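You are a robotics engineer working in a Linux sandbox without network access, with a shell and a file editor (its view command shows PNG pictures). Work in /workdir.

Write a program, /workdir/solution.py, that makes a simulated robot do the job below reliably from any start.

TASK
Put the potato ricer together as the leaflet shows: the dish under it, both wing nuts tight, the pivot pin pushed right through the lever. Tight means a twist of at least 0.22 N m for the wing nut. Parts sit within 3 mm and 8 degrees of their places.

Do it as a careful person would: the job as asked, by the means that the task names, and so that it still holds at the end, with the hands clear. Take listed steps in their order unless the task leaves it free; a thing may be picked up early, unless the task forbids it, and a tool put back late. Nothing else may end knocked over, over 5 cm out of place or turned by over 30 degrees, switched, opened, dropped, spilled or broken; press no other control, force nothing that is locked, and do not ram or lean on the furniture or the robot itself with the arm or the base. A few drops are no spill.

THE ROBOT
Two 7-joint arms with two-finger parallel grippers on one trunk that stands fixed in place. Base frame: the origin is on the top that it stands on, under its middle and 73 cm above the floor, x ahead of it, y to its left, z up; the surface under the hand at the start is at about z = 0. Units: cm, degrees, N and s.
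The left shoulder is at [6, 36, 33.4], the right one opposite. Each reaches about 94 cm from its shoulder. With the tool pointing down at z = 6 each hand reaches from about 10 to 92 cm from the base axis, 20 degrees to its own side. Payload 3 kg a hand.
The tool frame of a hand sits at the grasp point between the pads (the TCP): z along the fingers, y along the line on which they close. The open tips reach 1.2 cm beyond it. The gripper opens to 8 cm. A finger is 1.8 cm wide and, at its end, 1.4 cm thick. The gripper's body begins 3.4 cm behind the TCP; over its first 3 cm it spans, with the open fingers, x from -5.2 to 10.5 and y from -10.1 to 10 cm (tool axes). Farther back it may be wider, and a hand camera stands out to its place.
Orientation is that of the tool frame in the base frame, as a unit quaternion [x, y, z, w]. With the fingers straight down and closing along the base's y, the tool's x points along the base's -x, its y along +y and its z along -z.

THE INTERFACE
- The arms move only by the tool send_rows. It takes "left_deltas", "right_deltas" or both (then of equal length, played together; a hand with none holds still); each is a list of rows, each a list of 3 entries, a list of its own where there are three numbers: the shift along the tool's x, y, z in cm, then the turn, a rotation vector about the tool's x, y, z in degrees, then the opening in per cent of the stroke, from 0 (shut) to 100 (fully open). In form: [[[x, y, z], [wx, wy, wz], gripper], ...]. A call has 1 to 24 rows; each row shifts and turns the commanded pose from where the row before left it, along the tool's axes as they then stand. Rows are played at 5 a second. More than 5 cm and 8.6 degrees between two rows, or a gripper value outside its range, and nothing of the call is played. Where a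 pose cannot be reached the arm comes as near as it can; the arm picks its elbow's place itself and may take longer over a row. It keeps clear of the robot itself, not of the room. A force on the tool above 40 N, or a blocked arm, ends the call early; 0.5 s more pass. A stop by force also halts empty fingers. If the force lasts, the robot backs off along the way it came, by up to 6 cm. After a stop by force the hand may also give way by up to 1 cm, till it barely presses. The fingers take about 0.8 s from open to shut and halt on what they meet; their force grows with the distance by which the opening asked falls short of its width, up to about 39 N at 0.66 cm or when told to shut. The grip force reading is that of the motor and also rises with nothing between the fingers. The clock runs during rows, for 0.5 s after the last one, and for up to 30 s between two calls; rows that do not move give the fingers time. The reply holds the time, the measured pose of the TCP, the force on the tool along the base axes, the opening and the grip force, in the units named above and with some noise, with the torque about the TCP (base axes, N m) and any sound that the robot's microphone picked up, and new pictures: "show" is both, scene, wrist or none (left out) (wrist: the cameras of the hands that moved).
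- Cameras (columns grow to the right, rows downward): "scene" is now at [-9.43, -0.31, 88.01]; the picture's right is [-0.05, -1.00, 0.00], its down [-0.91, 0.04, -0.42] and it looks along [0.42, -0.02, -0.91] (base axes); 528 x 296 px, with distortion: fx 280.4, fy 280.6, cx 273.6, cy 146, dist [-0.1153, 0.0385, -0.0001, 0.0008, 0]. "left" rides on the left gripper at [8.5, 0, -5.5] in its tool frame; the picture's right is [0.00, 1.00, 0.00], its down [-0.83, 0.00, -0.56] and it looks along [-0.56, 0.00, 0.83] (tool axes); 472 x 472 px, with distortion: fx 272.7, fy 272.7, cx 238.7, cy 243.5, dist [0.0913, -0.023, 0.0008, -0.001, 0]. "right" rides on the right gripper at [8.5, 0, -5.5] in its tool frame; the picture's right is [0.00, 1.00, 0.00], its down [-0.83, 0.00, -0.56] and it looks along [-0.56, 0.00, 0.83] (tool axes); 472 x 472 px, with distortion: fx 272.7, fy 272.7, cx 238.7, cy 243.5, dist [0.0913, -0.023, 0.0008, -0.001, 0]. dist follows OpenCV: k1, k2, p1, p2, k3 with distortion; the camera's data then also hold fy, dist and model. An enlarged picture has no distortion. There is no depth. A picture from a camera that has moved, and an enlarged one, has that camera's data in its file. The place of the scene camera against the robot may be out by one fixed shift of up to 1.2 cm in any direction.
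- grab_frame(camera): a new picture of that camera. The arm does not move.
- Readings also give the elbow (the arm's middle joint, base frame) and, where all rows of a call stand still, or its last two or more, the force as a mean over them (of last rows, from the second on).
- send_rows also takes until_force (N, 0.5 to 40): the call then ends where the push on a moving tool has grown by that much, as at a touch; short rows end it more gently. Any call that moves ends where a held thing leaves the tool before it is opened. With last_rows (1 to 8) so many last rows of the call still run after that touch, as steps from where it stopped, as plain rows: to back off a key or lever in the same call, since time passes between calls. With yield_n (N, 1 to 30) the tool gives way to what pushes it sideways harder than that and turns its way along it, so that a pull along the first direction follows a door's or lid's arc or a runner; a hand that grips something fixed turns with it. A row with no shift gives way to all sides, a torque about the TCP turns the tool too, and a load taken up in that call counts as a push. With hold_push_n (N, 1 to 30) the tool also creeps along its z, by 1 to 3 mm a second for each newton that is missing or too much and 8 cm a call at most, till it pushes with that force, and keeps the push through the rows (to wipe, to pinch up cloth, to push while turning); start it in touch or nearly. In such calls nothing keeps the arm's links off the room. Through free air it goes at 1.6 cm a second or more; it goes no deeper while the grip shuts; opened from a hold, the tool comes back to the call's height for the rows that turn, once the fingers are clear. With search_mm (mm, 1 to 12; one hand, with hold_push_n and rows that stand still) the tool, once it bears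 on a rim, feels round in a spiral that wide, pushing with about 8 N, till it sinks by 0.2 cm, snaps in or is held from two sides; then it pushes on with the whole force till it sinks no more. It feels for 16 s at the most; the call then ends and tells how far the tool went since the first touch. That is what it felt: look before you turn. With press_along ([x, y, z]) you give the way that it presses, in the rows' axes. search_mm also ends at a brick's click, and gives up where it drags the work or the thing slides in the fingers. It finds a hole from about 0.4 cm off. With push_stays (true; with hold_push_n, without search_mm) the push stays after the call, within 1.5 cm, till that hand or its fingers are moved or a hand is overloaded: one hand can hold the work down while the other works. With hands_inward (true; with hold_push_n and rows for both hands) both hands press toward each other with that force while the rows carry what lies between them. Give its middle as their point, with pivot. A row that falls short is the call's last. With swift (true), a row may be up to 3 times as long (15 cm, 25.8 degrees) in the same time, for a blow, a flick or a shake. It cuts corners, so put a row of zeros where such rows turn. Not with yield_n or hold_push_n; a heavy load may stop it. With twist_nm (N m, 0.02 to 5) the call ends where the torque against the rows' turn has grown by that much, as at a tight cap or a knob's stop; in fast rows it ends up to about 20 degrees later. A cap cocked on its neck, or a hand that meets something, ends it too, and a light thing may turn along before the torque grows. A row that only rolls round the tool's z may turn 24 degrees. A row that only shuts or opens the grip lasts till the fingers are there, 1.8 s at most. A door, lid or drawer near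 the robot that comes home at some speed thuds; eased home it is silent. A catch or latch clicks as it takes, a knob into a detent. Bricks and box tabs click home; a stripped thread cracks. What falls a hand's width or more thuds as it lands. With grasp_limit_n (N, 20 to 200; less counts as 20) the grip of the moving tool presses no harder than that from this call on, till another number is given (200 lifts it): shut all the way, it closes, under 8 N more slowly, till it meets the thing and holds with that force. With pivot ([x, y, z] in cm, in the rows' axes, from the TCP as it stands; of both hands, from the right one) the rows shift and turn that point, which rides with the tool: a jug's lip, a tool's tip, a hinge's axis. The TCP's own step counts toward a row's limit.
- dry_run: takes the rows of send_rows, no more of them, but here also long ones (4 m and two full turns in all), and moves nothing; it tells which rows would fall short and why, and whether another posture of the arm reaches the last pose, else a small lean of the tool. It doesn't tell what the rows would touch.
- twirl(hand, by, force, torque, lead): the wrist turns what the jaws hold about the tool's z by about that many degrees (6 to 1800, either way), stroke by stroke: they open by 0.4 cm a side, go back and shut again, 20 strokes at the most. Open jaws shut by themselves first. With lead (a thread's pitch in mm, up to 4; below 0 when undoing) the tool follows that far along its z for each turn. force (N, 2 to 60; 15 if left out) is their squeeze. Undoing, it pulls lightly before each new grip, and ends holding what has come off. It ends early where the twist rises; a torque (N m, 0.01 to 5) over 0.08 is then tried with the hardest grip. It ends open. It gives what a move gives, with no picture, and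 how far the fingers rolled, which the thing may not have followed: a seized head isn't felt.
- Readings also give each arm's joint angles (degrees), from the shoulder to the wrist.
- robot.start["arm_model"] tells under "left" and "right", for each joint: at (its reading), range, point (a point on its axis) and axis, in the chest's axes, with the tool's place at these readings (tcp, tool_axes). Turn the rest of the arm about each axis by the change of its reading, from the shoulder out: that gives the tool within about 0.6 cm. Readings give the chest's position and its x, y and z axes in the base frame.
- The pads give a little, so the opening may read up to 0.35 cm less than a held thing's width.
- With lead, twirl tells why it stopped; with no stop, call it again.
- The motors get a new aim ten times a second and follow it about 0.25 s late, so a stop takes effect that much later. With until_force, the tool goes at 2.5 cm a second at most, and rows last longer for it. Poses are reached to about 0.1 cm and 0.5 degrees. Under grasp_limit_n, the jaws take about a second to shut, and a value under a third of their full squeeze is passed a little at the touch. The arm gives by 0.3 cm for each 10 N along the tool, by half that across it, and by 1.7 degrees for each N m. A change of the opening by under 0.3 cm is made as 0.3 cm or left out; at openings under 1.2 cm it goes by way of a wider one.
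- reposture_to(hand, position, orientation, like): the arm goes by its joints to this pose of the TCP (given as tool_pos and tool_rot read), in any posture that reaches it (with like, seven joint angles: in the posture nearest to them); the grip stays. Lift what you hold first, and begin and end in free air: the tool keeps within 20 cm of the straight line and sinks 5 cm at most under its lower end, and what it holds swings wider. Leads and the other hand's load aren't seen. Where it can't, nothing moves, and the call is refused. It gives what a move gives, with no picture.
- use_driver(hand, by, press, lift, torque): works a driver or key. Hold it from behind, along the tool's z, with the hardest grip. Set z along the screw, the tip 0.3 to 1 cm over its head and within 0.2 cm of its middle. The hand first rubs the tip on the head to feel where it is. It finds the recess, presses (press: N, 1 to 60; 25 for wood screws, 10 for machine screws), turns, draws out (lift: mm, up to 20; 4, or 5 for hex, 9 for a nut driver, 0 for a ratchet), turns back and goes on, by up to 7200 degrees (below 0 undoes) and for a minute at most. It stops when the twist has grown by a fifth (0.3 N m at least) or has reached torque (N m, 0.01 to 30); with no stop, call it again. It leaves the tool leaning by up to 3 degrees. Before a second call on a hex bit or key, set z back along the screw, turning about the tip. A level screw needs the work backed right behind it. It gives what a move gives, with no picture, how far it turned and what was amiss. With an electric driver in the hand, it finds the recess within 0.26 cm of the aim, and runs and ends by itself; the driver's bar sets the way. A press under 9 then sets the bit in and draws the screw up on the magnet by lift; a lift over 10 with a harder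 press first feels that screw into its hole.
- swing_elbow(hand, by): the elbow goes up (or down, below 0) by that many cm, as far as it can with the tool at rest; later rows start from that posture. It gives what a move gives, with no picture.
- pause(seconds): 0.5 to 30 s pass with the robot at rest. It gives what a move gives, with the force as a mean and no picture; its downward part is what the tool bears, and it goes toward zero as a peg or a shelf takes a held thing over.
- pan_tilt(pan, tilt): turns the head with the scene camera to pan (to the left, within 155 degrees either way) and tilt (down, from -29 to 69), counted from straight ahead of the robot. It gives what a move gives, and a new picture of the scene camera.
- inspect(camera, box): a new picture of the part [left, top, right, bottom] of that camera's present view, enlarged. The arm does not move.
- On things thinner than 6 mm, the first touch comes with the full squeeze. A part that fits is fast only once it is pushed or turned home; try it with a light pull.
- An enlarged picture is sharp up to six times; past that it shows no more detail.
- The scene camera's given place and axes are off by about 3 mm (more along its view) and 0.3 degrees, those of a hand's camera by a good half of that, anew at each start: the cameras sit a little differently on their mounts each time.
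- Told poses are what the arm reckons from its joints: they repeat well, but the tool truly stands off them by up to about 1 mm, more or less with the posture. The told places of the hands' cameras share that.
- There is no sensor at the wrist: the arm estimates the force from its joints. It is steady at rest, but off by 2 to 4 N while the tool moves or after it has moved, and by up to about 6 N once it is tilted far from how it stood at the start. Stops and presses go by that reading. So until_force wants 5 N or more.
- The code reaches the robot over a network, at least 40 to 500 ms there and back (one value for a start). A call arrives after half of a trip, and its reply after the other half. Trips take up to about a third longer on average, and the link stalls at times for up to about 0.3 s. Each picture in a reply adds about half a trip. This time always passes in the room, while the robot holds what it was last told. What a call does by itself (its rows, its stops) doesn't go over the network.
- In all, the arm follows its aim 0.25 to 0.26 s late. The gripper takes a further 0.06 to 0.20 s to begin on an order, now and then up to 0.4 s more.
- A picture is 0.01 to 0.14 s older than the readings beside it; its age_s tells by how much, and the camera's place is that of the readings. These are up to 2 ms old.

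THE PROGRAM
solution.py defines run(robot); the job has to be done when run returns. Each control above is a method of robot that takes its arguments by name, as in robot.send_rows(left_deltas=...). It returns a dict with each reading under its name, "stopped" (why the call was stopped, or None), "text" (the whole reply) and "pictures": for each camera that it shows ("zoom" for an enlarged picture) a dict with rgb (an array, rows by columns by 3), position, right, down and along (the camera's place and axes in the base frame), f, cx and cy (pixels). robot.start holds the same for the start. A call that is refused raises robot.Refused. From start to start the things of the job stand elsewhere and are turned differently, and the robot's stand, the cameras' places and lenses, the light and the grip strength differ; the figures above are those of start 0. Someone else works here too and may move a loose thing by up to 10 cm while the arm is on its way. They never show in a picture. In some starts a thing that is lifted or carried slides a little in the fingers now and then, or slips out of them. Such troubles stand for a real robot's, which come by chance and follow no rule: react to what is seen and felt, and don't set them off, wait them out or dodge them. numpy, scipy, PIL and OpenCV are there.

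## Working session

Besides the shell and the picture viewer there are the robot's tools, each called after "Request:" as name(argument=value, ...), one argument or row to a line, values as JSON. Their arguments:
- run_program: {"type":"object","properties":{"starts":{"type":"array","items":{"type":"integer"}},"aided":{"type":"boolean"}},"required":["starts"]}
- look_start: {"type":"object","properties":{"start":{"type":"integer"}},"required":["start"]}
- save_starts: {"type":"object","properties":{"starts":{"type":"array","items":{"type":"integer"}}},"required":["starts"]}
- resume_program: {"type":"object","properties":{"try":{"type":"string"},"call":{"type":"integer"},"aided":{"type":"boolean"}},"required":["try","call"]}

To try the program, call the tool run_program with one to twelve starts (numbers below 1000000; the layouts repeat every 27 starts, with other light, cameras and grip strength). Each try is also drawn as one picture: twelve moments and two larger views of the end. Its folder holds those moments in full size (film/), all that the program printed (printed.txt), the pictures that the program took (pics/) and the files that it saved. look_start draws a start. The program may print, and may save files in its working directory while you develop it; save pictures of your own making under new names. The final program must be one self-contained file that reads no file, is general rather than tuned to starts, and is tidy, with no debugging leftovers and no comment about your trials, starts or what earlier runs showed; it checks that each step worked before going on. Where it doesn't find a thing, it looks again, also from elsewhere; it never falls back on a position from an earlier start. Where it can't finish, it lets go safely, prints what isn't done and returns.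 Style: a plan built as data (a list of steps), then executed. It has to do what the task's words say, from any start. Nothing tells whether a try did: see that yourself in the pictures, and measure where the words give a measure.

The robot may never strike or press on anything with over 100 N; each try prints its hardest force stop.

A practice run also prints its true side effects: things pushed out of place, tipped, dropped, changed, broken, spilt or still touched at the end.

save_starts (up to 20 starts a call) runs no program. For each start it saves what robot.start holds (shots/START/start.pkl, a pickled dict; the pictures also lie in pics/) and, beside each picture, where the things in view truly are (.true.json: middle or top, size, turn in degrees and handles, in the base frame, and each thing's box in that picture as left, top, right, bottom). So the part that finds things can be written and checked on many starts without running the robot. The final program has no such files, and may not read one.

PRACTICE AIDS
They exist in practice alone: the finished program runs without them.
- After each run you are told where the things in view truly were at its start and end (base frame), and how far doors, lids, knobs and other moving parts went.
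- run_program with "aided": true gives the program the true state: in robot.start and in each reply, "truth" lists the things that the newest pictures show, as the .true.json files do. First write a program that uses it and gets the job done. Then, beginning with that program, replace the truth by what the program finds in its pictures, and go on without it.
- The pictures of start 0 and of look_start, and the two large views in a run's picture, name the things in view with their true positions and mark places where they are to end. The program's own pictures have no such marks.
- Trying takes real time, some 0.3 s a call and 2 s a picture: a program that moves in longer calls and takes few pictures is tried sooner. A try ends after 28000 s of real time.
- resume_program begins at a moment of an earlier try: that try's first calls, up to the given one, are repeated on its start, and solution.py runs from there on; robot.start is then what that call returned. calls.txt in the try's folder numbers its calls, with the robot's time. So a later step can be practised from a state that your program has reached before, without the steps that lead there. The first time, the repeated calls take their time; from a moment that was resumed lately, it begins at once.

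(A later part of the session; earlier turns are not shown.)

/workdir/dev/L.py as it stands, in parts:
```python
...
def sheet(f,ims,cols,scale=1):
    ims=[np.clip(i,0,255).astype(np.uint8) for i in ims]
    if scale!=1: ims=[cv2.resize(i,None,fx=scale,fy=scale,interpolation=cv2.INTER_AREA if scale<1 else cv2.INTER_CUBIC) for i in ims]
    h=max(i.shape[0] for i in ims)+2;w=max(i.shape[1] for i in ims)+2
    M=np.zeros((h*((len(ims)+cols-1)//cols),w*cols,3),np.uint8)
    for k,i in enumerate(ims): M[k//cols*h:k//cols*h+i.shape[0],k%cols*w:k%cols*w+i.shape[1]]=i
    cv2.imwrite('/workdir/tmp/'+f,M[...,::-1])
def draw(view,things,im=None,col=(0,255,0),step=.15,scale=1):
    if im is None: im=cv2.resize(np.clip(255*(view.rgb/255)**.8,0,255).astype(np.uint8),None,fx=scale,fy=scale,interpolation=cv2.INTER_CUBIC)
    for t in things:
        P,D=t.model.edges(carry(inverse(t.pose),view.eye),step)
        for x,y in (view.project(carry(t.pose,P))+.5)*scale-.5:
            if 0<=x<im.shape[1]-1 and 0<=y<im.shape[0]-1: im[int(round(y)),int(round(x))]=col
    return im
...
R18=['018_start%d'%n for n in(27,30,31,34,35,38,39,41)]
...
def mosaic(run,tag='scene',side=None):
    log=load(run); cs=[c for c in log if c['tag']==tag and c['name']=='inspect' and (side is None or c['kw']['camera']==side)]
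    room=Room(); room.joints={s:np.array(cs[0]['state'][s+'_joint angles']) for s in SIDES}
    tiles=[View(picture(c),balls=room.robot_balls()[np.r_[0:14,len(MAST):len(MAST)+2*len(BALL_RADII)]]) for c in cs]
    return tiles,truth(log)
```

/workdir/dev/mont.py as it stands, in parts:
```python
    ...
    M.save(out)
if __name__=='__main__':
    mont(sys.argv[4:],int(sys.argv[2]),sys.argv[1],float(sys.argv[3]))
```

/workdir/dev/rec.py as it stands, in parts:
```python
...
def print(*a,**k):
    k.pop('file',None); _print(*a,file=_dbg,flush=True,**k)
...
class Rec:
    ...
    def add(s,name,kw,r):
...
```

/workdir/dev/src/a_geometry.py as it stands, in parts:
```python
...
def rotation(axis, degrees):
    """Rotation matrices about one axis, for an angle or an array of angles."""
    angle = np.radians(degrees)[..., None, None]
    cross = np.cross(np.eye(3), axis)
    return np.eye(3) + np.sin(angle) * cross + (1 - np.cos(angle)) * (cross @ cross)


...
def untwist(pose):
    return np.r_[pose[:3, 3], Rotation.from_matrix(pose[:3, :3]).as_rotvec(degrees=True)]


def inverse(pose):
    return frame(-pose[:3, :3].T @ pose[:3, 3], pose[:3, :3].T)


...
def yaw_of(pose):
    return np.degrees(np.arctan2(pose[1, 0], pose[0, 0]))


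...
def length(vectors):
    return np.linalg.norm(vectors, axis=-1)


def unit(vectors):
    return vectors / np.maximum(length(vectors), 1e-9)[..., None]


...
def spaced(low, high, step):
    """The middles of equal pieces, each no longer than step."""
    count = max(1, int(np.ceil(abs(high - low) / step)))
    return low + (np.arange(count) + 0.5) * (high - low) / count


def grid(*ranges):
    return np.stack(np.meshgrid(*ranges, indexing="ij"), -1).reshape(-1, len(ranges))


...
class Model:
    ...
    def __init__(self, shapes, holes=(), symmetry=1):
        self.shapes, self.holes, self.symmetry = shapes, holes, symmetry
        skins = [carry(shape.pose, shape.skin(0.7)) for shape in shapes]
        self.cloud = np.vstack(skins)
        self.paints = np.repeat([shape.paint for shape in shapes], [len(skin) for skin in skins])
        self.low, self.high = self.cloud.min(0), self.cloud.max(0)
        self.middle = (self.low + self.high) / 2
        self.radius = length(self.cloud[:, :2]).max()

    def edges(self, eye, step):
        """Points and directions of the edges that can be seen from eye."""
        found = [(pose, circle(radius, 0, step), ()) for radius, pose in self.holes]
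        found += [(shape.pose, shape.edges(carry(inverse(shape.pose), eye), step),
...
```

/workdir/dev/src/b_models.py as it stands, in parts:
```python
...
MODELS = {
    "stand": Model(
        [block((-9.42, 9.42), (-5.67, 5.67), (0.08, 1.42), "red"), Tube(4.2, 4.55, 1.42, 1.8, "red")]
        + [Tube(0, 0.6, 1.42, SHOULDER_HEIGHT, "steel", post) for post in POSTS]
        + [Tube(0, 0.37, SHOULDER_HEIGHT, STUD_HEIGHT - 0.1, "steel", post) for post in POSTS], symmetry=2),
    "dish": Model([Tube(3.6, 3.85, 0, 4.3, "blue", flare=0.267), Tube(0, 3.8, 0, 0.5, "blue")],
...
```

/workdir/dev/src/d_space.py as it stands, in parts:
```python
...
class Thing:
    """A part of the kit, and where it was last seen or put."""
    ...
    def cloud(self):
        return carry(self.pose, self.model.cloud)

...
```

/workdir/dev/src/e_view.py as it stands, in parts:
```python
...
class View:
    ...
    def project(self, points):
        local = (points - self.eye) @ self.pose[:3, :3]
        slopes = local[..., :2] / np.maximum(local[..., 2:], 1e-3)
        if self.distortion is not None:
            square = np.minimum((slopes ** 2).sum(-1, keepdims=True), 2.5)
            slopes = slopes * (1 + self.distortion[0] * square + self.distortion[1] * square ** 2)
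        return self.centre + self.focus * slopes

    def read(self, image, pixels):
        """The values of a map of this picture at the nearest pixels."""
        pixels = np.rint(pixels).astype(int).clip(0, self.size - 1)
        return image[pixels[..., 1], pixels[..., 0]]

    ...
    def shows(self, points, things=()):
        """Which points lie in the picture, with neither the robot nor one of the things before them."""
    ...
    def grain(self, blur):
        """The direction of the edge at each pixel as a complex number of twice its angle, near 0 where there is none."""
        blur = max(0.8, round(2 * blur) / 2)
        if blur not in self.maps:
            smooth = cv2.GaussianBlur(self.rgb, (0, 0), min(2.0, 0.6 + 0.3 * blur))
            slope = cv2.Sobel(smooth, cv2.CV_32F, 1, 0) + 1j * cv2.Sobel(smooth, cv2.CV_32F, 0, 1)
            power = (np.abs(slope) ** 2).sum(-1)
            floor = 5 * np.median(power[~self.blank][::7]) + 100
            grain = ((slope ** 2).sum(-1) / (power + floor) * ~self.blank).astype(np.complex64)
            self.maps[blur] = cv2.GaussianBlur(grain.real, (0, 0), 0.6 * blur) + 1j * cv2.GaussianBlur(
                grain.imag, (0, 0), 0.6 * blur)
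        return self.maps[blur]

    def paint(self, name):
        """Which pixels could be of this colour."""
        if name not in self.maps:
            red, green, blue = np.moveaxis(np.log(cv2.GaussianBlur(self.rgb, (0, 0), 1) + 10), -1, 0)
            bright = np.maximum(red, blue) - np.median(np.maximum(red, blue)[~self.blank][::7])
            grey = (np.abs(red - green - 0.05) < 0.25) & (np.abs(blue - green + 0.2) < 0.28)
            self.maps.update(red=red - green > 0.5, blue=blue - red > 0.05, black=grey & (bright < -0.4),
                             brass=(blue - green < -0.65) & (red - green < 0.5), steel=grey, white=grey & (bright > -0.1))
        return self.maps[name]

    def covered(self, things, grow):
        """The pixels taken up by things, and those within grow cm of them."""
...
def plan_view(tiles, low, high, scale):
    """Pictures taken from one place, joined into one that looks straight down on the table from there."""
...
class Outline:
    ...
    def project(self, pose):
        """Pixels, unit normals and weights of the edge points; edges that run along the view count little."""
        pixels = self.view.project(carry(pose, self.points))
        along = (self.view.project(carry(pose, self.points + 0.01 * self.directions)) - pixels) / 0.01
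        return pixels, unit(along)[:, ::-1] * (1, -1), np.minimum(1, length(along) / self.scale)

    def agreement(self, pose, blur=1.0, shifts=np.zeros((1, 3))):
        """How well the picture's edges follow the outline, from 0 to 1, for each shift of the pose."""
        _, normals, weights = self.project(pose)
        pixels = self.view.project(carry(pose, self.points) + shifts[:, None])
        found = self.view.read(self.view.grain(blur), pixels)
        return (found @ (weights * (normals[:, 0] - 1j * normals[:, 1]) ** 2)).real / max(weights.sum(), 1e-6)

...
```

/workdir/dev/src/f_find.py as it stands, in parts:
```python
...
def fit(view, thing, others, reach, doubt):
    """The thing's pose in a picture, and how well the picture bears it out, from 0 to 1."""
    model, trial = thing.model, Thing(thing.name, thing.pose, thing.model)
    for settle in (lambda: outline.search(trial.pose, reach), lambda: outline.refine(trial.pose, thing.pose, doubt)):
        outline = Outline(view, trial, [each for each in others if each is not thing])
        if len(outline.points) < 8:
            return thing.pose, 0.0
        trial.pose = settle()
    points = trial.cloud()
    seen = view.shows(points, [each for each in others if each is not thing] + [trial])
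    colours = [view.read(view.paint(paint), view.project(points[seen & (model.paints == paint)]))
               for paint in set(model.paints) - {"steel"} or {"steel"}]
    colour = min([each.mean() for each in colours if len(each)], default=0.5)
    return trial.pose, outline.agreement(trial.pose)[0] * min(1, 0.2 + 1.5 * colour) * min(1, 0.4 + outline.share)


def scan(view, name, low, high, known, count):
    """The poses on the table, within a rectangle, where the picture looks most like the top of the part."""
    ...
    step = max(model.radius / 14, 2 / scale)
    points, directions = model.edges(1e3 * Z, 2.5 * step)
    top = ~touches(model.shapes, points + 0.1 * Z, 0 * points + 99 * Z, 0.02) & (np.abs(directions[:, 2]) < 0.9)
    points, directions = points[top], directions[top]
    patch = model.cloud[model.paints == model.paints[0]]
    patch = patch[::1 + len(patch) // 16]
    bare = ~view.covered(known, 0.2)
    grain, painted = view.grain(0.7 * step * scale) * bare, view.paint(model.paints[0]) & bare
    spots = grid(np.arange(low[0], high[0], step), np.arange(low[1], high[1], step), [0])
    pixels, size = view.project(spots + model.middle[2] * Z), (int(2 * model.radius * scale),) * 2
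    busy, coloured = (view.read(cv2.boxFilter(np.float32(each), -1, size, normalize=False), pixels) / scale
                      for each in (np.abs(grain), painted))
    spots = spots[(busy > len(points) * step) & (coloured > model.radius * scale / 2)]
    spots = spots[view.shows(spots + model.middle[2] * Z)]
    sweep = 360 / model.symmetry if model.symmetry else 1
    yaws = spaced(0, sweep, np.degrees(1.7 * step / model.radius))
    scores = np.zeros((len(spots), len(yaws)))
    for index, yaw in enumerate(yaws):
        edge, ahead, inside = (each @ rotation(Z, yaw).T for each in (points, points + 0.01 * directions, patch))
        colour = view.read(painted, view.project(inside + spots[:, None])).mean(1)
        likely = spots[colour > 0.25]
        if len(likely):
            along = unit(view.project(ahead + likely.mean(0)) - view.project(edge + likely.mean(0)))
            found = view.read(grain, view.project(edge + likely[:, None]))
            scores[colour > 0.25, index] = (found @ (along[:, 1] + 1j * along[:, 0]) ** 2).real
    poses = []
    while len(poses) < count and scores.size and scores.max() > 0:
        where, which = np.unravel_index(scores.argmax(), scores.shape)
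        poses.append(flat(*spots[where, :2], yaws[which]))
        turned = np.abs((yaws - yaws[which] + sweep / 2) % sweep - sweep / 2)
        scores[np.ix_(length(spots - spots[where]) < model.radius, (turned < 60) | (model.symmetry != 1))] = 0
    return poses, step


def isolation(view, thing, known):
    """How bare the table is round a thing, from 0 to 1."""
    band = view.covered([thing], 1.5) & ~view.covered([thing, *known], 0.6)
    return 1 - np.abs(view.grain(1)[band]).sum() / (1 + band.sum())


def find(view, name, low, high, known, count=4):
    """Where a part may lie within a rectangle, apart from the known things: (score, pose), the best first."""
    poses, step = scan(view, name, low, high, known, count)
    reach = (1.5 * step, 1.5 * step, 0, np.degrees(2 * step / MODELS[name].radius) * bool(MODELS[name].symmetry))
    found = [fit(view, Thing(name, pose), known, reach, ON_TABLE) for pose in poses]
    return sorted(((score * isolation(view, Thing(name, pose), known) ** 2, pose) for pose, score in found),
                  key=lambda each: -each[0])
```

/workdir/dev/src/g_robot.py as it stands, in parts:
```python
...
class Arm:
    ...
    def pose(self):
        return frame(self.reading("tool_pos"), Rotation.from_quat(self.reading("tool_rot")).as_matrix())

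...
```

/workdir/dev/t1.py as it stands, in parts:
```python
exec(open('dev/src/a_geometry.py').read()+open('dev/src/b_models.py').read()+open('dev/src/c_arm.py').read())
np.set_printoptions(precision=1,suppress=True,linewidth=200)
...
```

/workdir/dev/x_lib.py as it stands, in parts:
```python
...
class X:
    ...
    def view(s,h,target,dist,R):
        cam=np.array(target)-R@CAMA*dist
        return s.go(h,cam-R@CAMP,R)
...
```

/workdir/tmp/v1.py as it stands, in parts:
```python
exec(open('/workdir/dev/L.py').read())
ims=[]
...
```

View /workdir/tmp/a.png

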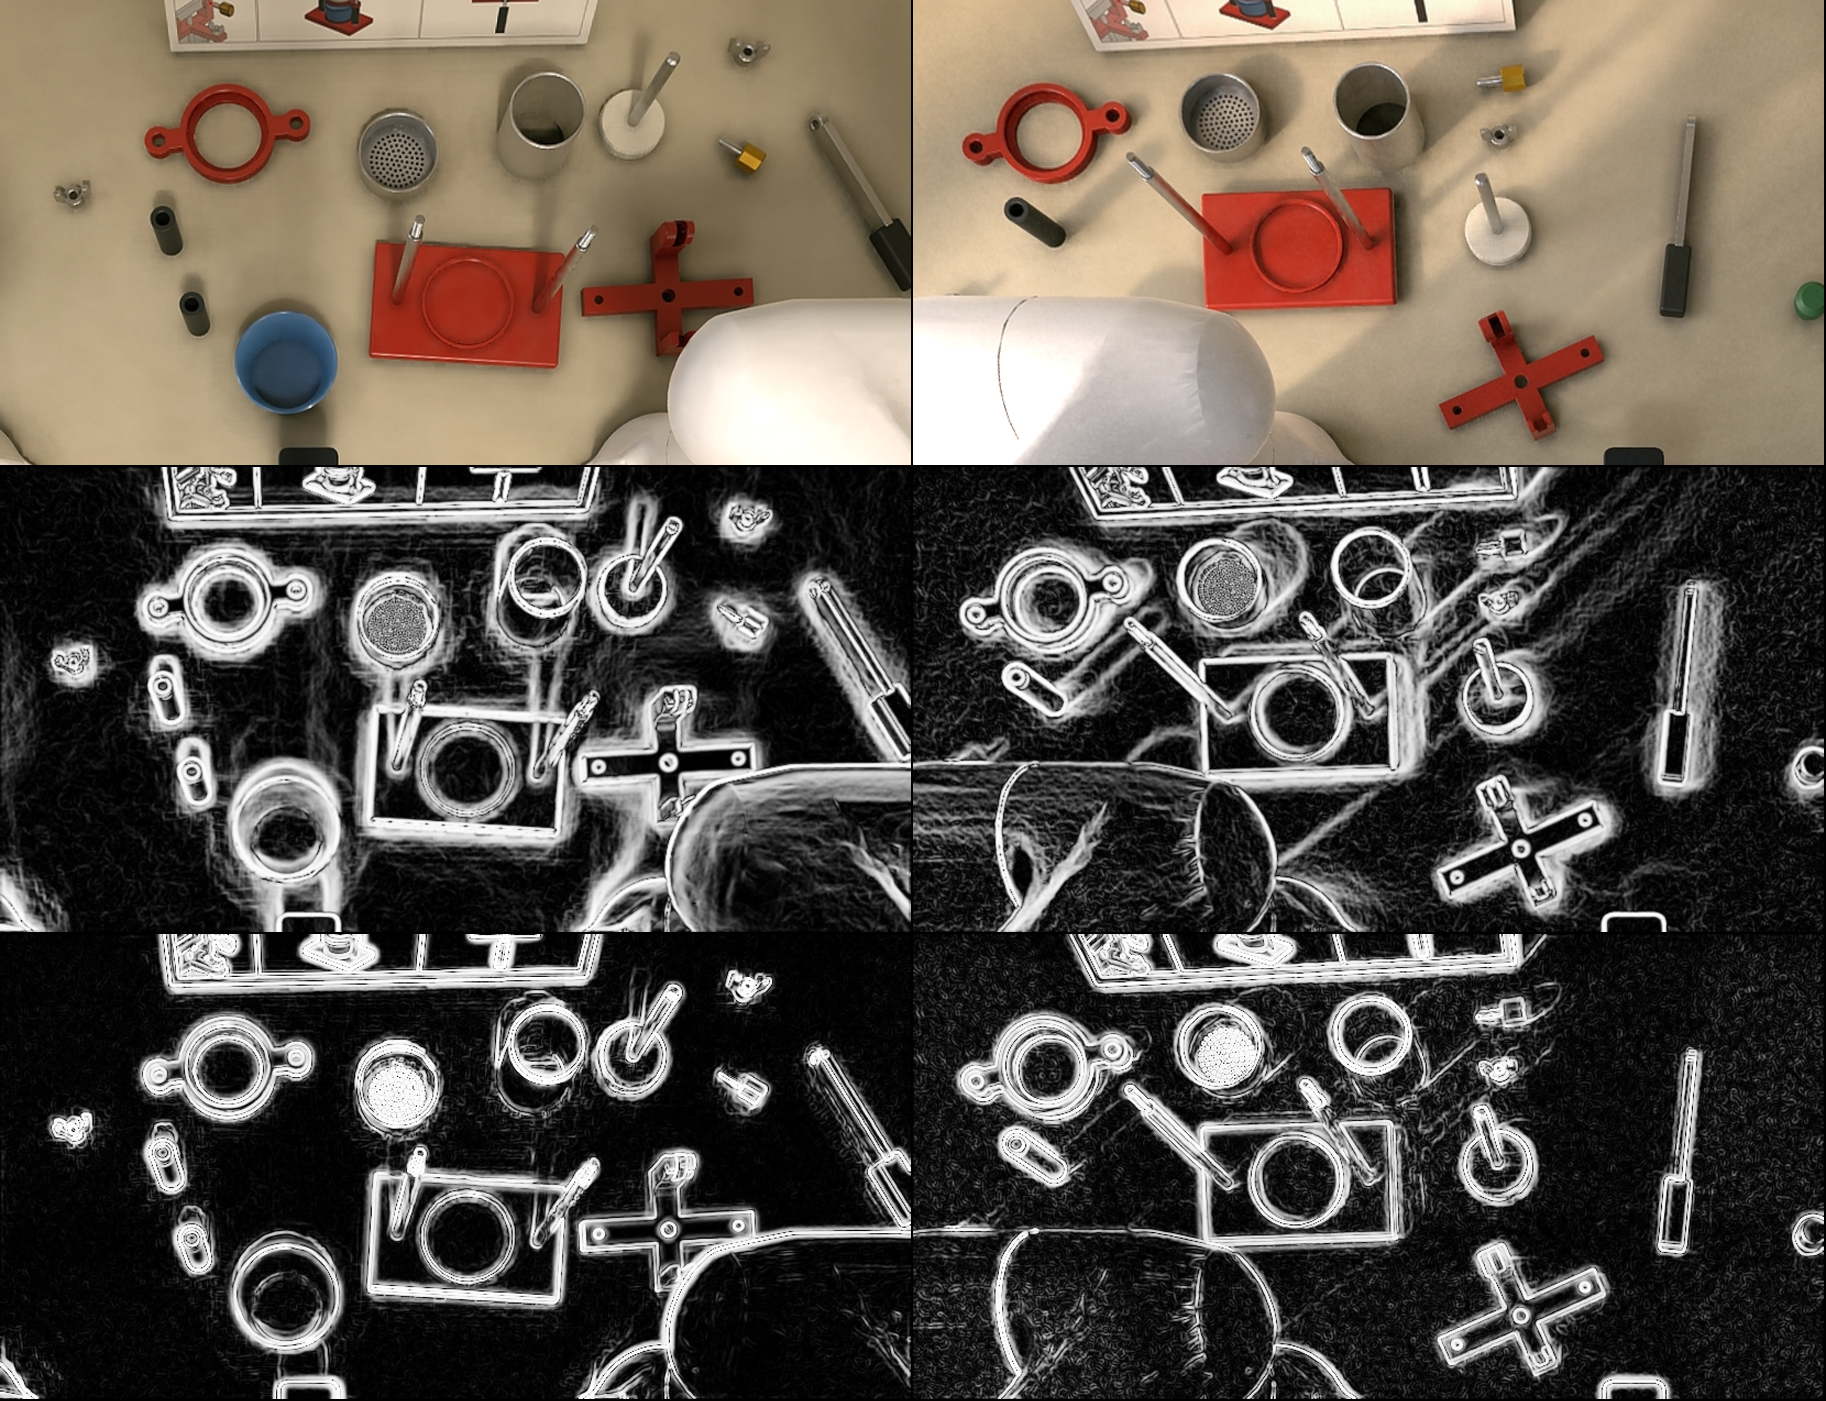

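```bash
cd /workdir; python3 - <<'E'
p='dev/src/e_view.py'; s=open(p).read()
a=s.index('            smooth = cv2.GaussianBlur(self.rgb'); b=s.index('        return self.maps[blur]')
s=s[:a]+'''            width = min(2.5, 0.5 + 0.4 * blur)
            smooth = cv2.GaussianBlur(self.rgb, (0, 0), width)
            slope = cv2.Sobel(smooth, cv2.CV_32F, 1, 0) + 1j * cv2.Sobel(smooth, cv2.CV_32F, 0, 1)
            steep = np.sqrt((np.abs(slope) ** 2).sum(-1)) + 1e-3
            ridge = (steep - 0.8 * cv2.GaussianBlur(steep, (0, 0), 3.5 * width)).clip(0) ** 2
            floor = (1.2 * np.median(steep[~self.blank][::7]) + 8 / width) ** 2
            grain = (slope ** 2).sum(-1) / steep ** 2 * ridge / (ridge + floor) * ~self.blank
            self.maps[blur] = cv2.GaussianBlur(grain.view(np.float32).reshape(*steep.shape, 2), (0, 0),
                                               0.6 * blur).view(np.complex64)[..., 0]
'''+s[b:]
open(p,'w').write(s)
p='dev/src/f_find.py'; s=open(p).read()
s=s.replace("outline.agreement(trial.pose)[0] * min(1, 0.2 + 1.5 * colour) * min(1, 0.4 + outline.share)","(outline.agreement(trial.pose, 0.8 + 0.03 * outline.scale)[0]\n                        * min(1, 0.2 + 1.5 * colour) * min(1, 0.4 + outline.share))")
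s=s.replace("busy > len(points) * step","busy > 0.3 * len(points) * step")
s=s.replace("~view.covered([thing, *known], 0.6)","~view.covered([thing, *known], 0.6) & ~view.blank")
open(p,'w').write(s)
E
cat > tmp/v4.py <<'E'
exec(open('/workdir/dev/L.py').read())
from multiprocessing import Pool
cv2.setNumThreads(1)
ORDER='leaflet stand dish bridge cradle lever pin plunger barrel sieve spacer nut'.split()
def job(a):
    run,tag,side=a
    try: tiles,T=mosaic(run,tag,side)
    except IndexError: return {}
    sg=1 if side=='left' else -1
    lo,hi=((-3,-80),(62,80)) if tag=='scene' else ((0,min(25*sg,85*sg)),(45,max(25*sg,85*sg)))
    v=plan_view(tiles,np.subtract(lo,5),np.add(hi,(28 if tag=='scene' else 5,5)),9); known=[]; out={}
    if tag!='scene': known=[t for t in T if t.name=='leaflet']
    for n in ORDER[tag!='scene':]:
        t0=time.time(); F=find(v,n,lo,hi,known,6 if n in('nut','spacer') else 4)
        tr=[t for t in T if t.name==n]
        def ok(P,t):
            sy=t.model.symmetry; e=length(t.pose[:2,3]-P[:2,3]); y=abs((yaw_of(P)-yaw_of(t.pose)+180/sy)%(360/sy)-180/sy) if sy else 0
            return e<2.2 and y<25
        good=[]
        for t in tr:
            vis=v.shows(t.cloud()).mean(); g=[(s,P) for s,P in F if ok(P,t)]
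            if g: known.append(Thing(n,g[0][1]))
            elif vis>0: known.append(t)
            if vis>.3 and lo[1]<t.pose[1,3]<hi[1] and t.pose[0,3]<hi[0]: good.append(('%.2f'%g[0][0] if g else 'MISS')+('h' if vis<.9 else ''))
        bad=[(s,P) for s,P in F if not any(ok(P,t) for t in tr)]
        out[n]=(run[-2:],good,'%.2f@%.0f,%.0f'%(bad[0][0],*bad[0][1][:2,3]) if bad else '',time.time()-t0)
    return out
if __name__=='__main__':
  for tag,side in [('scene',None),('lookout','left'),('lookout','right')][:int(sys.argv[1])]:
    R=Pool(2).map(job,[(r,tag,side) for r in R18]); print(tag,side)
    for n in ORDER:
        rs=[r[n] for r in R if n in r]
        if rs: print(n.ljust(8),'%.1fs'%np.mean([r[3] for r in rs]),' | '.join(' '.join(r[1])+' /'+r[2] for r in rs))
E
time python3 tmp/v4.py 1
```

```text
scene None
leaflet  3.3s 0.72h /0.41@11,22 | 0.69 /0.38@44,-21 | 0.70h /0.18@-1,-25 | MISSh /0.19@56,4 | MISSh /0.19@46,31 | 0.71h /0.16@52,23 | MISSh /0.19@54,-5 | MISSh /0.22@33,66
stand    1.8s 0.49 /0.07@24,15 | 0.48h /0.06@32,-11 | 0.44 /0.06@40,55 | 0.48 /0.08@27,-31 | 0.39h /0.04@35,56 | 0.35 /0.07@28,45 | 0.40 /0.05@37,56 | 0.43 /0.08@40,57
dish     0.4s 0.51 /0.01@22,5 | 0.48 /0.02@25,-17 | 0.49h /0.06@28,58 | 0.46 /0.05@21,1 |  /-0.00@30,56 |  / |  / |  /
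bridge   1.7s 0.55 /0.41@42,-31 | MISSh /0.06@33,-18 | 0.60 /0.53@19,13 | 0.50h /0.43@25,-37 | 0.59 /0.52@18,10 | 0.56 /0.49@14,14 | 0.54 /0.47@17,12 | 0.61 /0.54@16,11
cradle   1.0s 0.67 /0.03@21,22 | 0.61 /0.04@26,-7 | 0.60 /0.03@46,49 | 0.66 /0.06@47,13 | 0.61 /0.04@30,63 | 0.62 /0.04@46,49 | 0.60 /0.04@44,61 | 0.61 /0.07@49,54
lever    2.8s  /0.18@48,32 | MISSh /0.24@24,62 | 0.35h /0.25@24,-32 | 0.40 /0.24@24,-62 | 0.55 /0.25@28,-33 | MISS /0.34@32,-34 | 0.50 /0.18@24,-32 | 0.49 /0.31@33,-34
pin      1.4s 0.30 /0.24@53,-25 | 0.33 /0.27@36,-61 | MISS /0.24@30,12 | 0.25 /0.26@38,-46 | 0.30 /0.26@48,10 | 0.15 /0.13@49,-53 | 0.25 /0.24@44,13 | MISS /0.23@47,10
plunger  2.0s 0.48 /0.11@3,13 | 0.52 /0.09@3,-25 | 0.53 /0.12@61,-62 | 0.55 /0.09@42,-40 | 0.51 /0.13@60,-63 | 0.49 /0.13@60,-64 | 0.48 /0.12@61,-63 | 0.52 /0.11@35,11
barrel   1.9s 0.51 /0.30@32,1 | 0.63 /0.35@34,-26 | 0.50 /0.30@39,39 | 0.41 /0.36@37,-9 | 0.52 /0.35@38,39 | 0.51 /0.34@40,35 | 0.52 /0.35@38,39 | 0.46 /0.31@40,38
sieve    1.6s 0.43 /0.09@27,48 | 0.54 /0.19@36,-48 | 0.50 /0.19@56,-47 | 0.39 /0.25@43,-24 | 0.49 /0.18@55,-48 | 0.54 /0.18@56,-48 | 0.53 /0.17@57,-48 | 0.49 /0.18@57,-49
spacer   0.6s 0.54 0.68 /0.07@4,14 | 0.50 0.70 /0.11@5,-8 | 0.70 /0.09@30,-1 | 0.64 0.65 /0.22@24,10 |  /0.10@55,-45 | 0.66 /0.09@52,-48 | 0.54 /0.15@42,-62 | 0.71 /0.08@30,-71
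nut      6.5s 0.27 /0.15@2,5 | MISS MISS /0.19@16,9 | MISS MISS /0.20@33,-0 | 0.34 0.20 /0.14@46,-77 | 0.28 0.25 /0.08@-3,29 | MISS /0.16@47,3 | MISS /0.19@45,5 | MISS /0.16@41,13
real	1m44.929s
user	3m13.136s
sys	0m12.391s
```

```bash
cd /workdir; cat > tmp/v1.py <<'E'
exec(open('/workdir/dev/L.py').read())
ims=[]
for run in ('018_start34','018_start38','018_start39','018_start41'):
    tiles,T=mosaic(run); v=plan_view(tiles,(-8,-85),(90,85),9)
    L=[t for t in T if t.name=='leaflet']
    P,s=fit(v,L[0],[],(2,2,0,3),ON_TABLE); print(run,L[0].pose[:2,3],untwist(inverse(L[0].pose)@P),s)
    ps,st=scan(v,'leaflet',(-3,-80),(62,80),[],4); print([(p[:2,3].round(),round(yaw_of(p))) for p in ps])
    im=np.dstack([255*v.paint('white'),255*np.abs(v.grain(1)),255*v.paint('black')]).astype(np.uint8)
    ims.append(draw(v,L,im=im,col=(255,255,255),step=.5))
    known=[t for t in T if t.name not in('nut','pin','lever')]
    for n in ('lever','pin','nut'):
        ps,st=scan(v,n,(-3,-80),(62,80),known,6); print(n,[(t.pose[:2,3],round(yaw_of(t.pose))) for t in T if t.name==n])
        for p in ps:
            P,s=fit(v,Thing(n,p),known,(1.5*st,1.5*st,0,np.degrees(2*st/MODELS[n].radius)),ON_TABLE); print('    ',P[:2,3].round(1),round(yaw_of(P)),round(s,2),round(isolation(v,Thing(n,P),known),2))
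        known+=[t for t in T if t.name==n]
sheet('a.png',ims,2,.6)
E
python3 tmp/v1.py
```

```text
018_start34 [49.95 -7.07] [ 1.11  0.44 -0.02 -0.02 -0.03  0.13] 0.8745186827202663
[(array([ 47., -71.]), 93), (array([58.,  5.]), 177), (array([ -1., -71.]), -93), (array([ 30., -49.]), 100)]
lever [(array([ 34.3, -55.9]), -58)]
     [ 23.1 -78.6] -3 0.16 0.78
     [ 34.4 -56.8] -58 0.52 0.87
     [11.8 -3.2] -93 0.28 0.87
     [ 23.8 -62.3] 0 0.31 0.87
     [ 24.5 -76.8] -179 0.13 0.79
     [ 17.3 -34.6] 68 0.03 0.79
pin [(array([ 39.05, -43.29]), -121)]
     [ 37.9 -46.1] 58 0.34 0.89
     [ 39.1 -44.3] -122 0.31 0.89
     [ 37.3 -44.4] -34 0.1 0.92
     [ 39.1 -45.7] 142 0.16 0.92
     [ 36.2 -44.7] 44 0.08 0.89
     [ 37.3 -43.1] -105 0.06 0.89
nut [(array([34.8, 23.7]), -79), (array([ 49.2, -44.1]), -97)]
     [34.8 22.4] 98 0.38 0.95
     [ 49.2 -44.9] 107 0.24 0.92
     [ 30.7 -12.8] 20 0.06 0.89
     [-2.5 28. ] 45 0.12 0.78
     [ 45.8 -76.7] 145 0.2 0.83
     [ -2.6 -30. ] 159 0.09 0.78
018_start38 [49.65 30.43] [ 0.52 -0.21 -0.06 -0.04 -0.13 -0.46] 0.8464123443476376
[(array([50., 30.]), -93), (array([52., 23.]), -177), (array([ 47., -45.]), -17), (array([ 36., -28.]), 100)]
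lever [(array([25.3, -3.3]), -121)]
     [ 31.7 -33.8] 0 0.46 0.87
     [35.7 22.4] 91 0.13 0.9
     [60.1  8.5] 89 0.35 0.92
     [ 51.4 -58.9] -178 0.09 0.77
     [ 22.7 -33.2] 178 0.33 0.76
     [ 48.6 -38.5] 0 0.1 0.8
pin [(array([30.31, 15.8 ]), -84)]
     [29.1 14.9] -89 0.2 0.89
     [29.3 12.7] 103 0.16 0.86
     [ 48.6 -52.7] 141 0.25 0.73
     [ 45.5 -52.7] 137 0.18 0.73
     [ 48.2 -60.4] 131 0.23 0.71
     [ 44.8 -47.6] -40 0.14 0.77
nut [(array([16.2, 73.6]), -69), (array([48. ,  3.3]), -50)]
     [47.3  2.6] -1 0.19 0.91
     [ 24.4 -54.3] 174 0.08 0.87
     [ 24.4 -58.1] 173 0.06 0.86
     [ 17.3 -23.4] 13 0.14 0.86
     [13.2  6.4] 165 0.11 0.98
     [ 37.  -74.2] 19 0.17 0.86
018_start39 [48.15 31.27] [ 0.06  0.09 -0.01  0.03 -0.08  0.41] 0.837973461577908
[(array([ 39., -52.]), 87), (array([52., -6.]), 3), (array([38., 23.]), -177), (array([ 52., -32.]), 149)]
lever [(array([34.5, -1.5]), -100)]
     [ 28.2 -33.8] 1 0.22 0.84
     [ 50.4 -68.6] -125 0.16 0.76
     [34.5 -1.7] -100 0.55 0.95
     [ 50.2 -59.2] -134 0.19 0.76
     [ 23.9 -32.4] -180 0.25 0.85
     [ 33.7 -44.3] 89 0.19 0.89
pin [(array([43.93, 14.91]), -71)]
     [43.8 14.7] -73 0.34 0.9
     [44.4 12.6] 108 0.31 0.88
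     [ 49.  -66.8] 130 0.41 0.68
     [ 47.4 -51.3] 137 0.42 0.69
     [ 48.6 -72.3] 128 0.3 0.66
     [ 26.8 -61. ] -2 0.2 0.72
nut [(array([17.5, 69.4]), -114), (array([45.5,  5.2]), -60)]
     [45.3  5.1] 6 0.23 0.91
     [-2.9 28.6] 40 0.08 0.78
     [ 25.2 -57.9] 176 0.08 0.87
     [ 25.3 -61.9] 4 0.04 0.86
     [ 17.8 -22.9] 14 0.15 0.86
     [ 25.2 -53.9] 176 0.08 0.88
018_start41 [50.16 32.79] [0.67 0.75 0.16 0.15 0.26 0.41] 0.8394675359123704
[(array([ 61., -71.]), -100), (array([60., 12.]), 3), (array([54., 25.]), -177), (array([34., 67.]), -93)]
lever [(array([32.5, -4.8]), -96)]
     [ 32.5 -34.2] 0 0.4 0.88
     [32.8 -5.5] -96 0.56 0.94
     [62.1 12.7] 96 0.37 0.88
     [ 50.5 -59.3] -136 0.26 0.81
     [60.4  4.2] -129 0.08 0.96
     [ 53.6 -61.2] 46 0.2 0.77
pin [(array([45.91, 13.1 ]), -82)]
     [ 49.8 -53.4] 139 0.23 0.71
     [ 51.6 -67.6] 132 0.11 0.77
     [ 47.5 -52.2] 137 0.34 0.67
     [46.7 10.3] 98 0.29 0.89
     [ 43.8 -48.8] -43 0.25 0.79
     [ 51.3 -74.6] 127 0.13 0.79
nut [(array([40.5, 13.3]), -85), (array([23.7, 68.3]), -77)]
     [40.8 12.7] 171 0.24 0.83
     [ 25.2 -63.3] 6 0.02 0.88
     [ 25.3 -58.6] 175 0.09 0.9
     [ 25.4 -54.2] 176 0.03 0.87
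     [ 24.8 -50.6] 176 0.01 0.89
     [ 55.6 -51.9] 156 0.16 0.84
```

View /workdir/tmp/a.png

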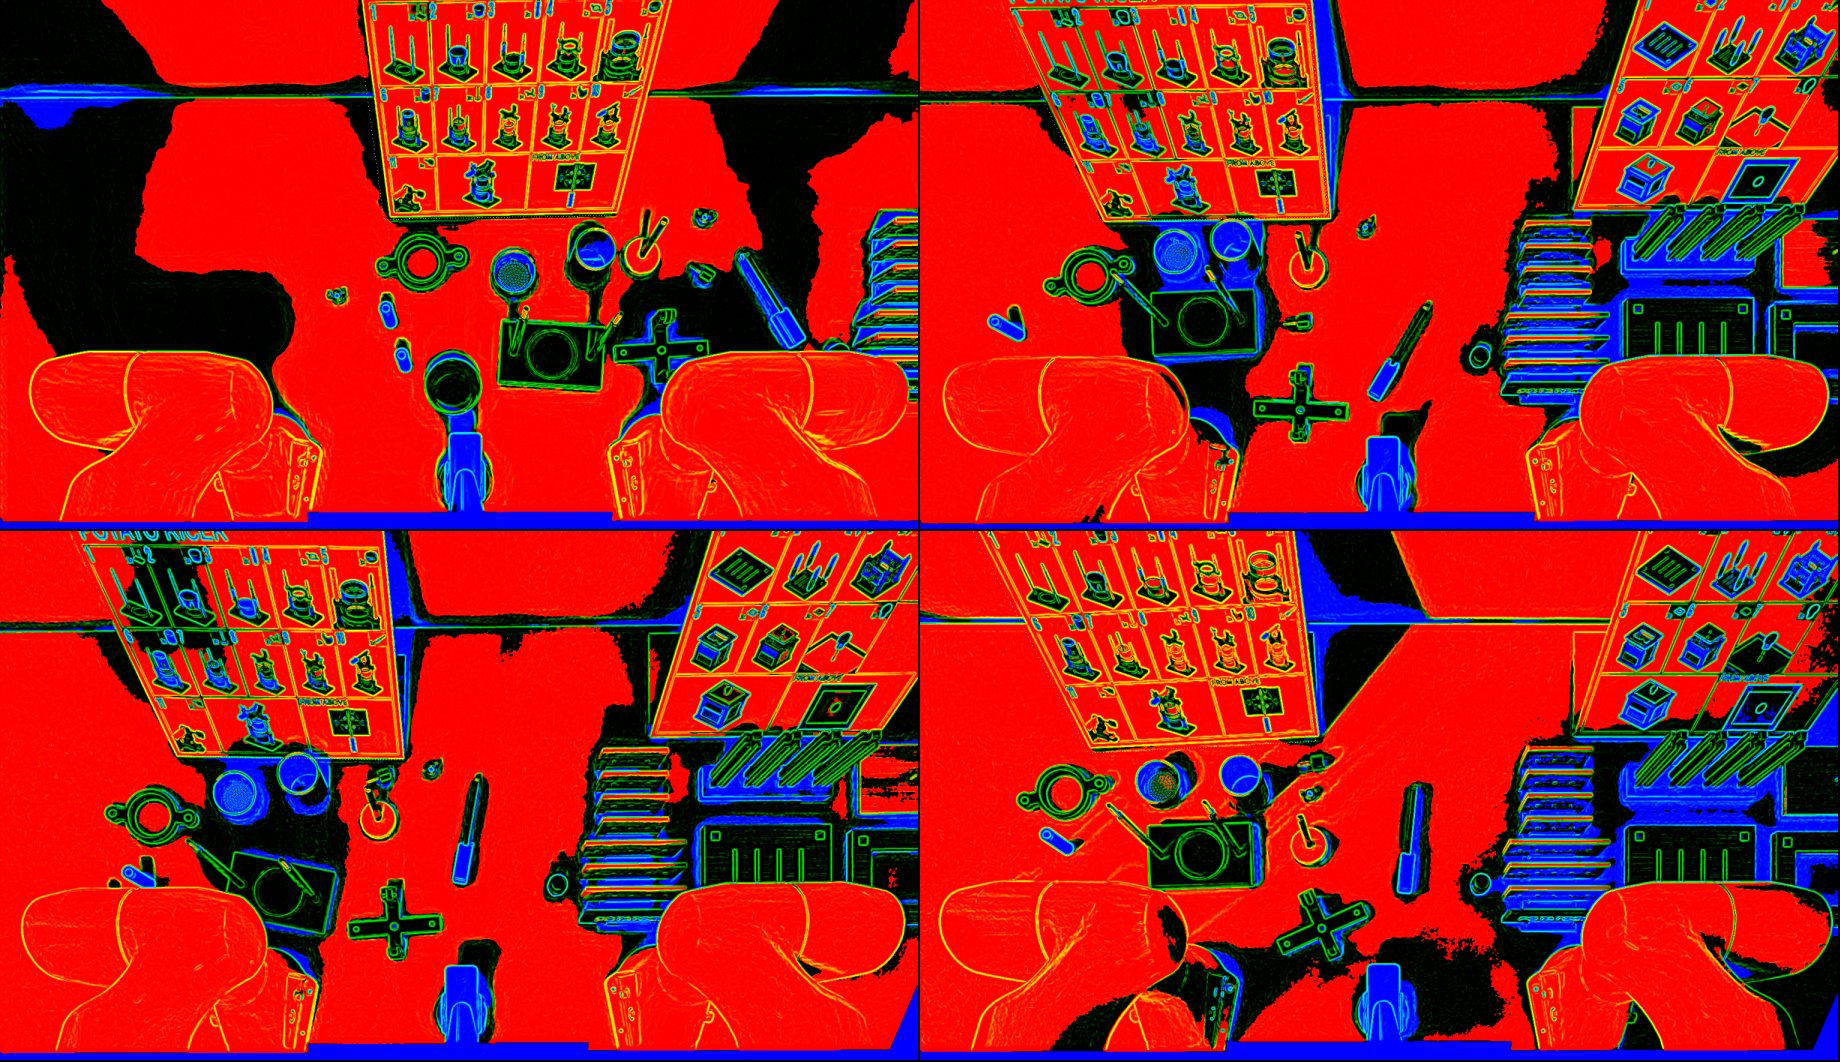

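```bash
cd /workdir; python3 - <<'E'
p='dev/src/e_view.py'; s=open(p).read()
a=s.index('            self.maps[blur] = cv2.GaussianBlur(grain.view'); b=s.index('        return self.maps[blur]')
s=s[:a]+'''            grain = cv2.GaussianBlur(grain.real, (0, 0), 0.6 * blur) + 1j * cv2.GaussianBlur(grain.imag, (0, 0), 0.6 * blur)
            self.maps[blur] = grain / np.hypot(np.abs(grain), 0.45 * width / blur)
'''+s[b:]
s=s.replace("blue - green < -0.65","blue - green < -0.85")
open(p,'w').write(s)
p='dev/src/a_geometry.py'; s=open(p).read()
s=s.replace('''        self.radius = length(self.cloud[:, :2]).max()
''','''        self.radius = length(self.cloud[:, :2]).max()
        around = grid(*[spaced(-self.radius - 2, self.radius + 2, max(0.7, self.radius / 8))] * 2, [0])
        gaps = cKDTree(self.cloud * (1, 1, 0)).query(around)[0]
        self.surroundings = around[(gaps > 1.2) & (gaps < 2.2)]
''')
open(p,'w').write(s)
p='dev/src/f_find.py'; s=open(p).read()
a=s.index('    scores = np.zeros((len(spots), len(yaws)))'); b=s.index('    poses = []')
s=s[:a]+'''    scores = np.zeros((len(spots), len(yaws)))
    for index, yaw in enumerate(yaws):
        edge, ahead, inside, outside = (each @ rotation(Z, yaw).T for each in (
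            points, points + 0.01 * directions, patch, model.surroundings[::2]))
        likely = view.read(painted, view.project(inside + spots[:, None])).mean(1) > 0.25
        if likely.any():
            here = spots[likely, None]
            along = unit(view.project(ahead + here.mean(0)) - view.project(edge + here.mean(0)))
            match = (view.read(grain, view.project(edge + here)) @ (along[:, 1] + 1j * along[:, 0]) ** 2).real
            scores[likely, index] = match / len(points) * (1 - view.read(detail, view.project(outside + here)).mean(1)) ** 3
'''+s[b:]
s=s.replace('''    spots = grid(np.arange(low[0]''','''    detail = np.abs(view.grain(1)) * bare
    spots = grid(np.arange(low[0]''').replace("for each in (np.abs(grain), painted))","for each in (detail, painted))")
a=s.index('def isolation'); b=s.index('def find')
s=s[:a]+'''def isolation(view, thing, known):
    """How bare the table is round a thing, from 0 to 1."""
    band = view.covered([thing], 2) & ~view.covered([thing, *known], 0.7) & ~view.blank
    return 1 - np.abs(view.grain(1)[band]).sum() / (1 + band.sum())


'''+s[b:]
s=s.replace("known) ** 2, pose)","known) ** 3, pose)")
open(p,'w').write(s)
E
sed -i 's/return e<2.2 and y<25/return e<3.2 if t.name in("nut","pin") else e<2.2 and y<25/' tmp/v4.py; time python3 tmp/v4.py 3
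```

```text
scene None
leaflet  3.7s MISSh /0.17@21,11 | 0.59 /0.21@29,9 | 0.58h /0.12@37,26 | 0.65h /0.16@32,50 | MISSh /0.16@51,36 | 0.54h /0.14@45,23 | MISSh /0.22@32,65 | MISSh /0.14@36,68
stand    1.9s 0.42 /0.08@23,14 | 0.42h /0.06@32,-12 | 0.36 /0.07@28,48 | 0.41 /0.07@40,7 | MISSh /0.09@24,34 | 0.31 /0.06@38,53 | MISS /0.10@22,33 | MISS /0.09@29,32
dish     0.4s 0.47 /0.01@24,-1 | 0.33 /0.02@26,-17 | 0.44h /0.05@28,58 | 0.40 /0.04@23,6 |  / |  / |  / |  /
bridge   1.6s 0.51 /0.38@42,-31 | MISSh /0.04@38,-10 | 0.54 /0.49@19,13 | 0.38h /0.33@25,-37 | 0.55 /0.48@18,10 | 0.52 /0.44@14,14 | 0.50 /0.42@17,12 | 0.53 /0.48@16,11
cradle   1.0s 0.64 /0.03@22,23 | 0.50 /0.03@26,-7 | 0.55 /0.03@49,62 | 0.63 /0.05@47,13 | 0.52 /0.03@29,60 | 0.60 /0.04@46,49 | 0.57 /0.04@44,61 | 0.51 /0.05@49,54
lever    2.8s  /0.17@48,32 | MISSh /0.19@34,73 | 0.29h /0.20@18,-5 | MISS /0.07@4,-4 | 0.51 /0.18@61,17 | 0.28 /0.31@60,9 | 0.45 /0.27@61,10 | MISS /0.26@61,13
pin      0.4s 0.26 / | 0.24 /0.18@36,-61 | 0.22 / | 0.24 / | 0.23 / | 0.17 / | 0.22 /0.02@44,11 | 0.22 /
plunger  2.7s 0.44 /0.10@3,8 | 0.46 /0.07@13,7 | 0.45 /0.13@23,-2 | 0.47 /0.11@20,9 | 0.44 /0.08@28,62 | 0.44 /0.11@26,62 | 0.46 /0.09@39,5 | 0.41 /0.07@35,11
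barrel   2.9s 0.47 /0.29@32,1 | 0.56 /0.33@34,-26 | 0.41 /0.34@36,14 | 0.33 /0.36@37,-9 | 0.43 /0.35@38,39 | 0.43 /0.39@40,35 | 0.46 /0.38@38,39 | 0.36 /0.27@29,12
sieve    2.1s 0.40 /0.22@54,-15 | 0.45 /0.24@36,-48 | 0.40 /0.28@38,14 | 0.40 /0.28@44,-24 | 0.43 /0.27@38,17 | 0.52 /0.22@39,13 | 0.50 /0.22@35,15 | 0.40 /0.26@31,12
spacer   0.6s 0.45 0.56 /0.08@4,14 | 0.35 0.56 /0.06@15,8 | 0.52 /0.10@30,-1 | 0.47 0.52 /0.26@24,10 |  /0.08@22,-18 | 0.57 /0.09@40,-46 | 0.39 /0.13@24,56 | 0.52 /0.07@29,54
nut      12.9s 0.25 /0.10@38,13 | 0.19 MISS /0.13@-1,-5 | 0.25 0.30 /0.10@23,24 | 0.29 0.23 /0.07@15,-3 | 0.27 0.31 /0.10@-3,29 | 0.13 /0.11@22,-18 | 0.17 /0.09@23,-17 | 0.19 /0.12@24,-17
lookout left
stand    0.1s  / |  / |  / |  / |  / |  / |  /
dish     0.1s  / |  / |  / |  / |  / |  / |  /
bridge   0.1s  / |  / |  / |  / |  / |  / |  /
cradle   0.0s  / |  / |  / |  / |  / |  / |  /
lever    0.1s  / |  / |  / |  / |  / |  / |  /
pin      0.0s  / |  / |  / |  / |  / |  / |  /
plunger  0.2s  / |  / |  / |  / |  / |  / |  /
barrel   0.2s  / |  / |  / |  / |  / |  / |  /
sieve    0.2s  / |  / |  / |  / |  / |  / |  /
spacer   0.0s  / |  / |  / |  / |  / |  / |  /
nut      0.2s  / |  / |  / |  / |  / |  / |  /
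lookout right
stand    0.1s  / |  / |  / |  / |  / |  / |  / |  /
dish     0.0s  / |  / |  / |  / |  / |  / |  / |  /
bridge   0.1s  / |  / |  / |  / |  / |  / |  / |  /
cradle   0.0s  / |  / |  / |  / |  / |  / |  / |  /
lever    0.1s  / |  / |  / |  / |  / |  / |  / |  /
pin      0.0s  / |  / |  / |  / |  / |  / |  / |  /
plunger  0.2s  / |  / |  / |  / |  / |  / |  / |  /
barrel   0.2s  / |  / |  / |  / |  / |  / |  / |  /
sieve    0.2s  / |  / |  / |  / |  / |  / |  / |  /
spacer   0.1s  / |  / |  / |  / |  / |  / |  / |  /
nut      0.2s  / |  / |  / |  / |  / |  / |  / |  /
real	2m29.545s
user	4m19.446s
sys	0m29.450s
```

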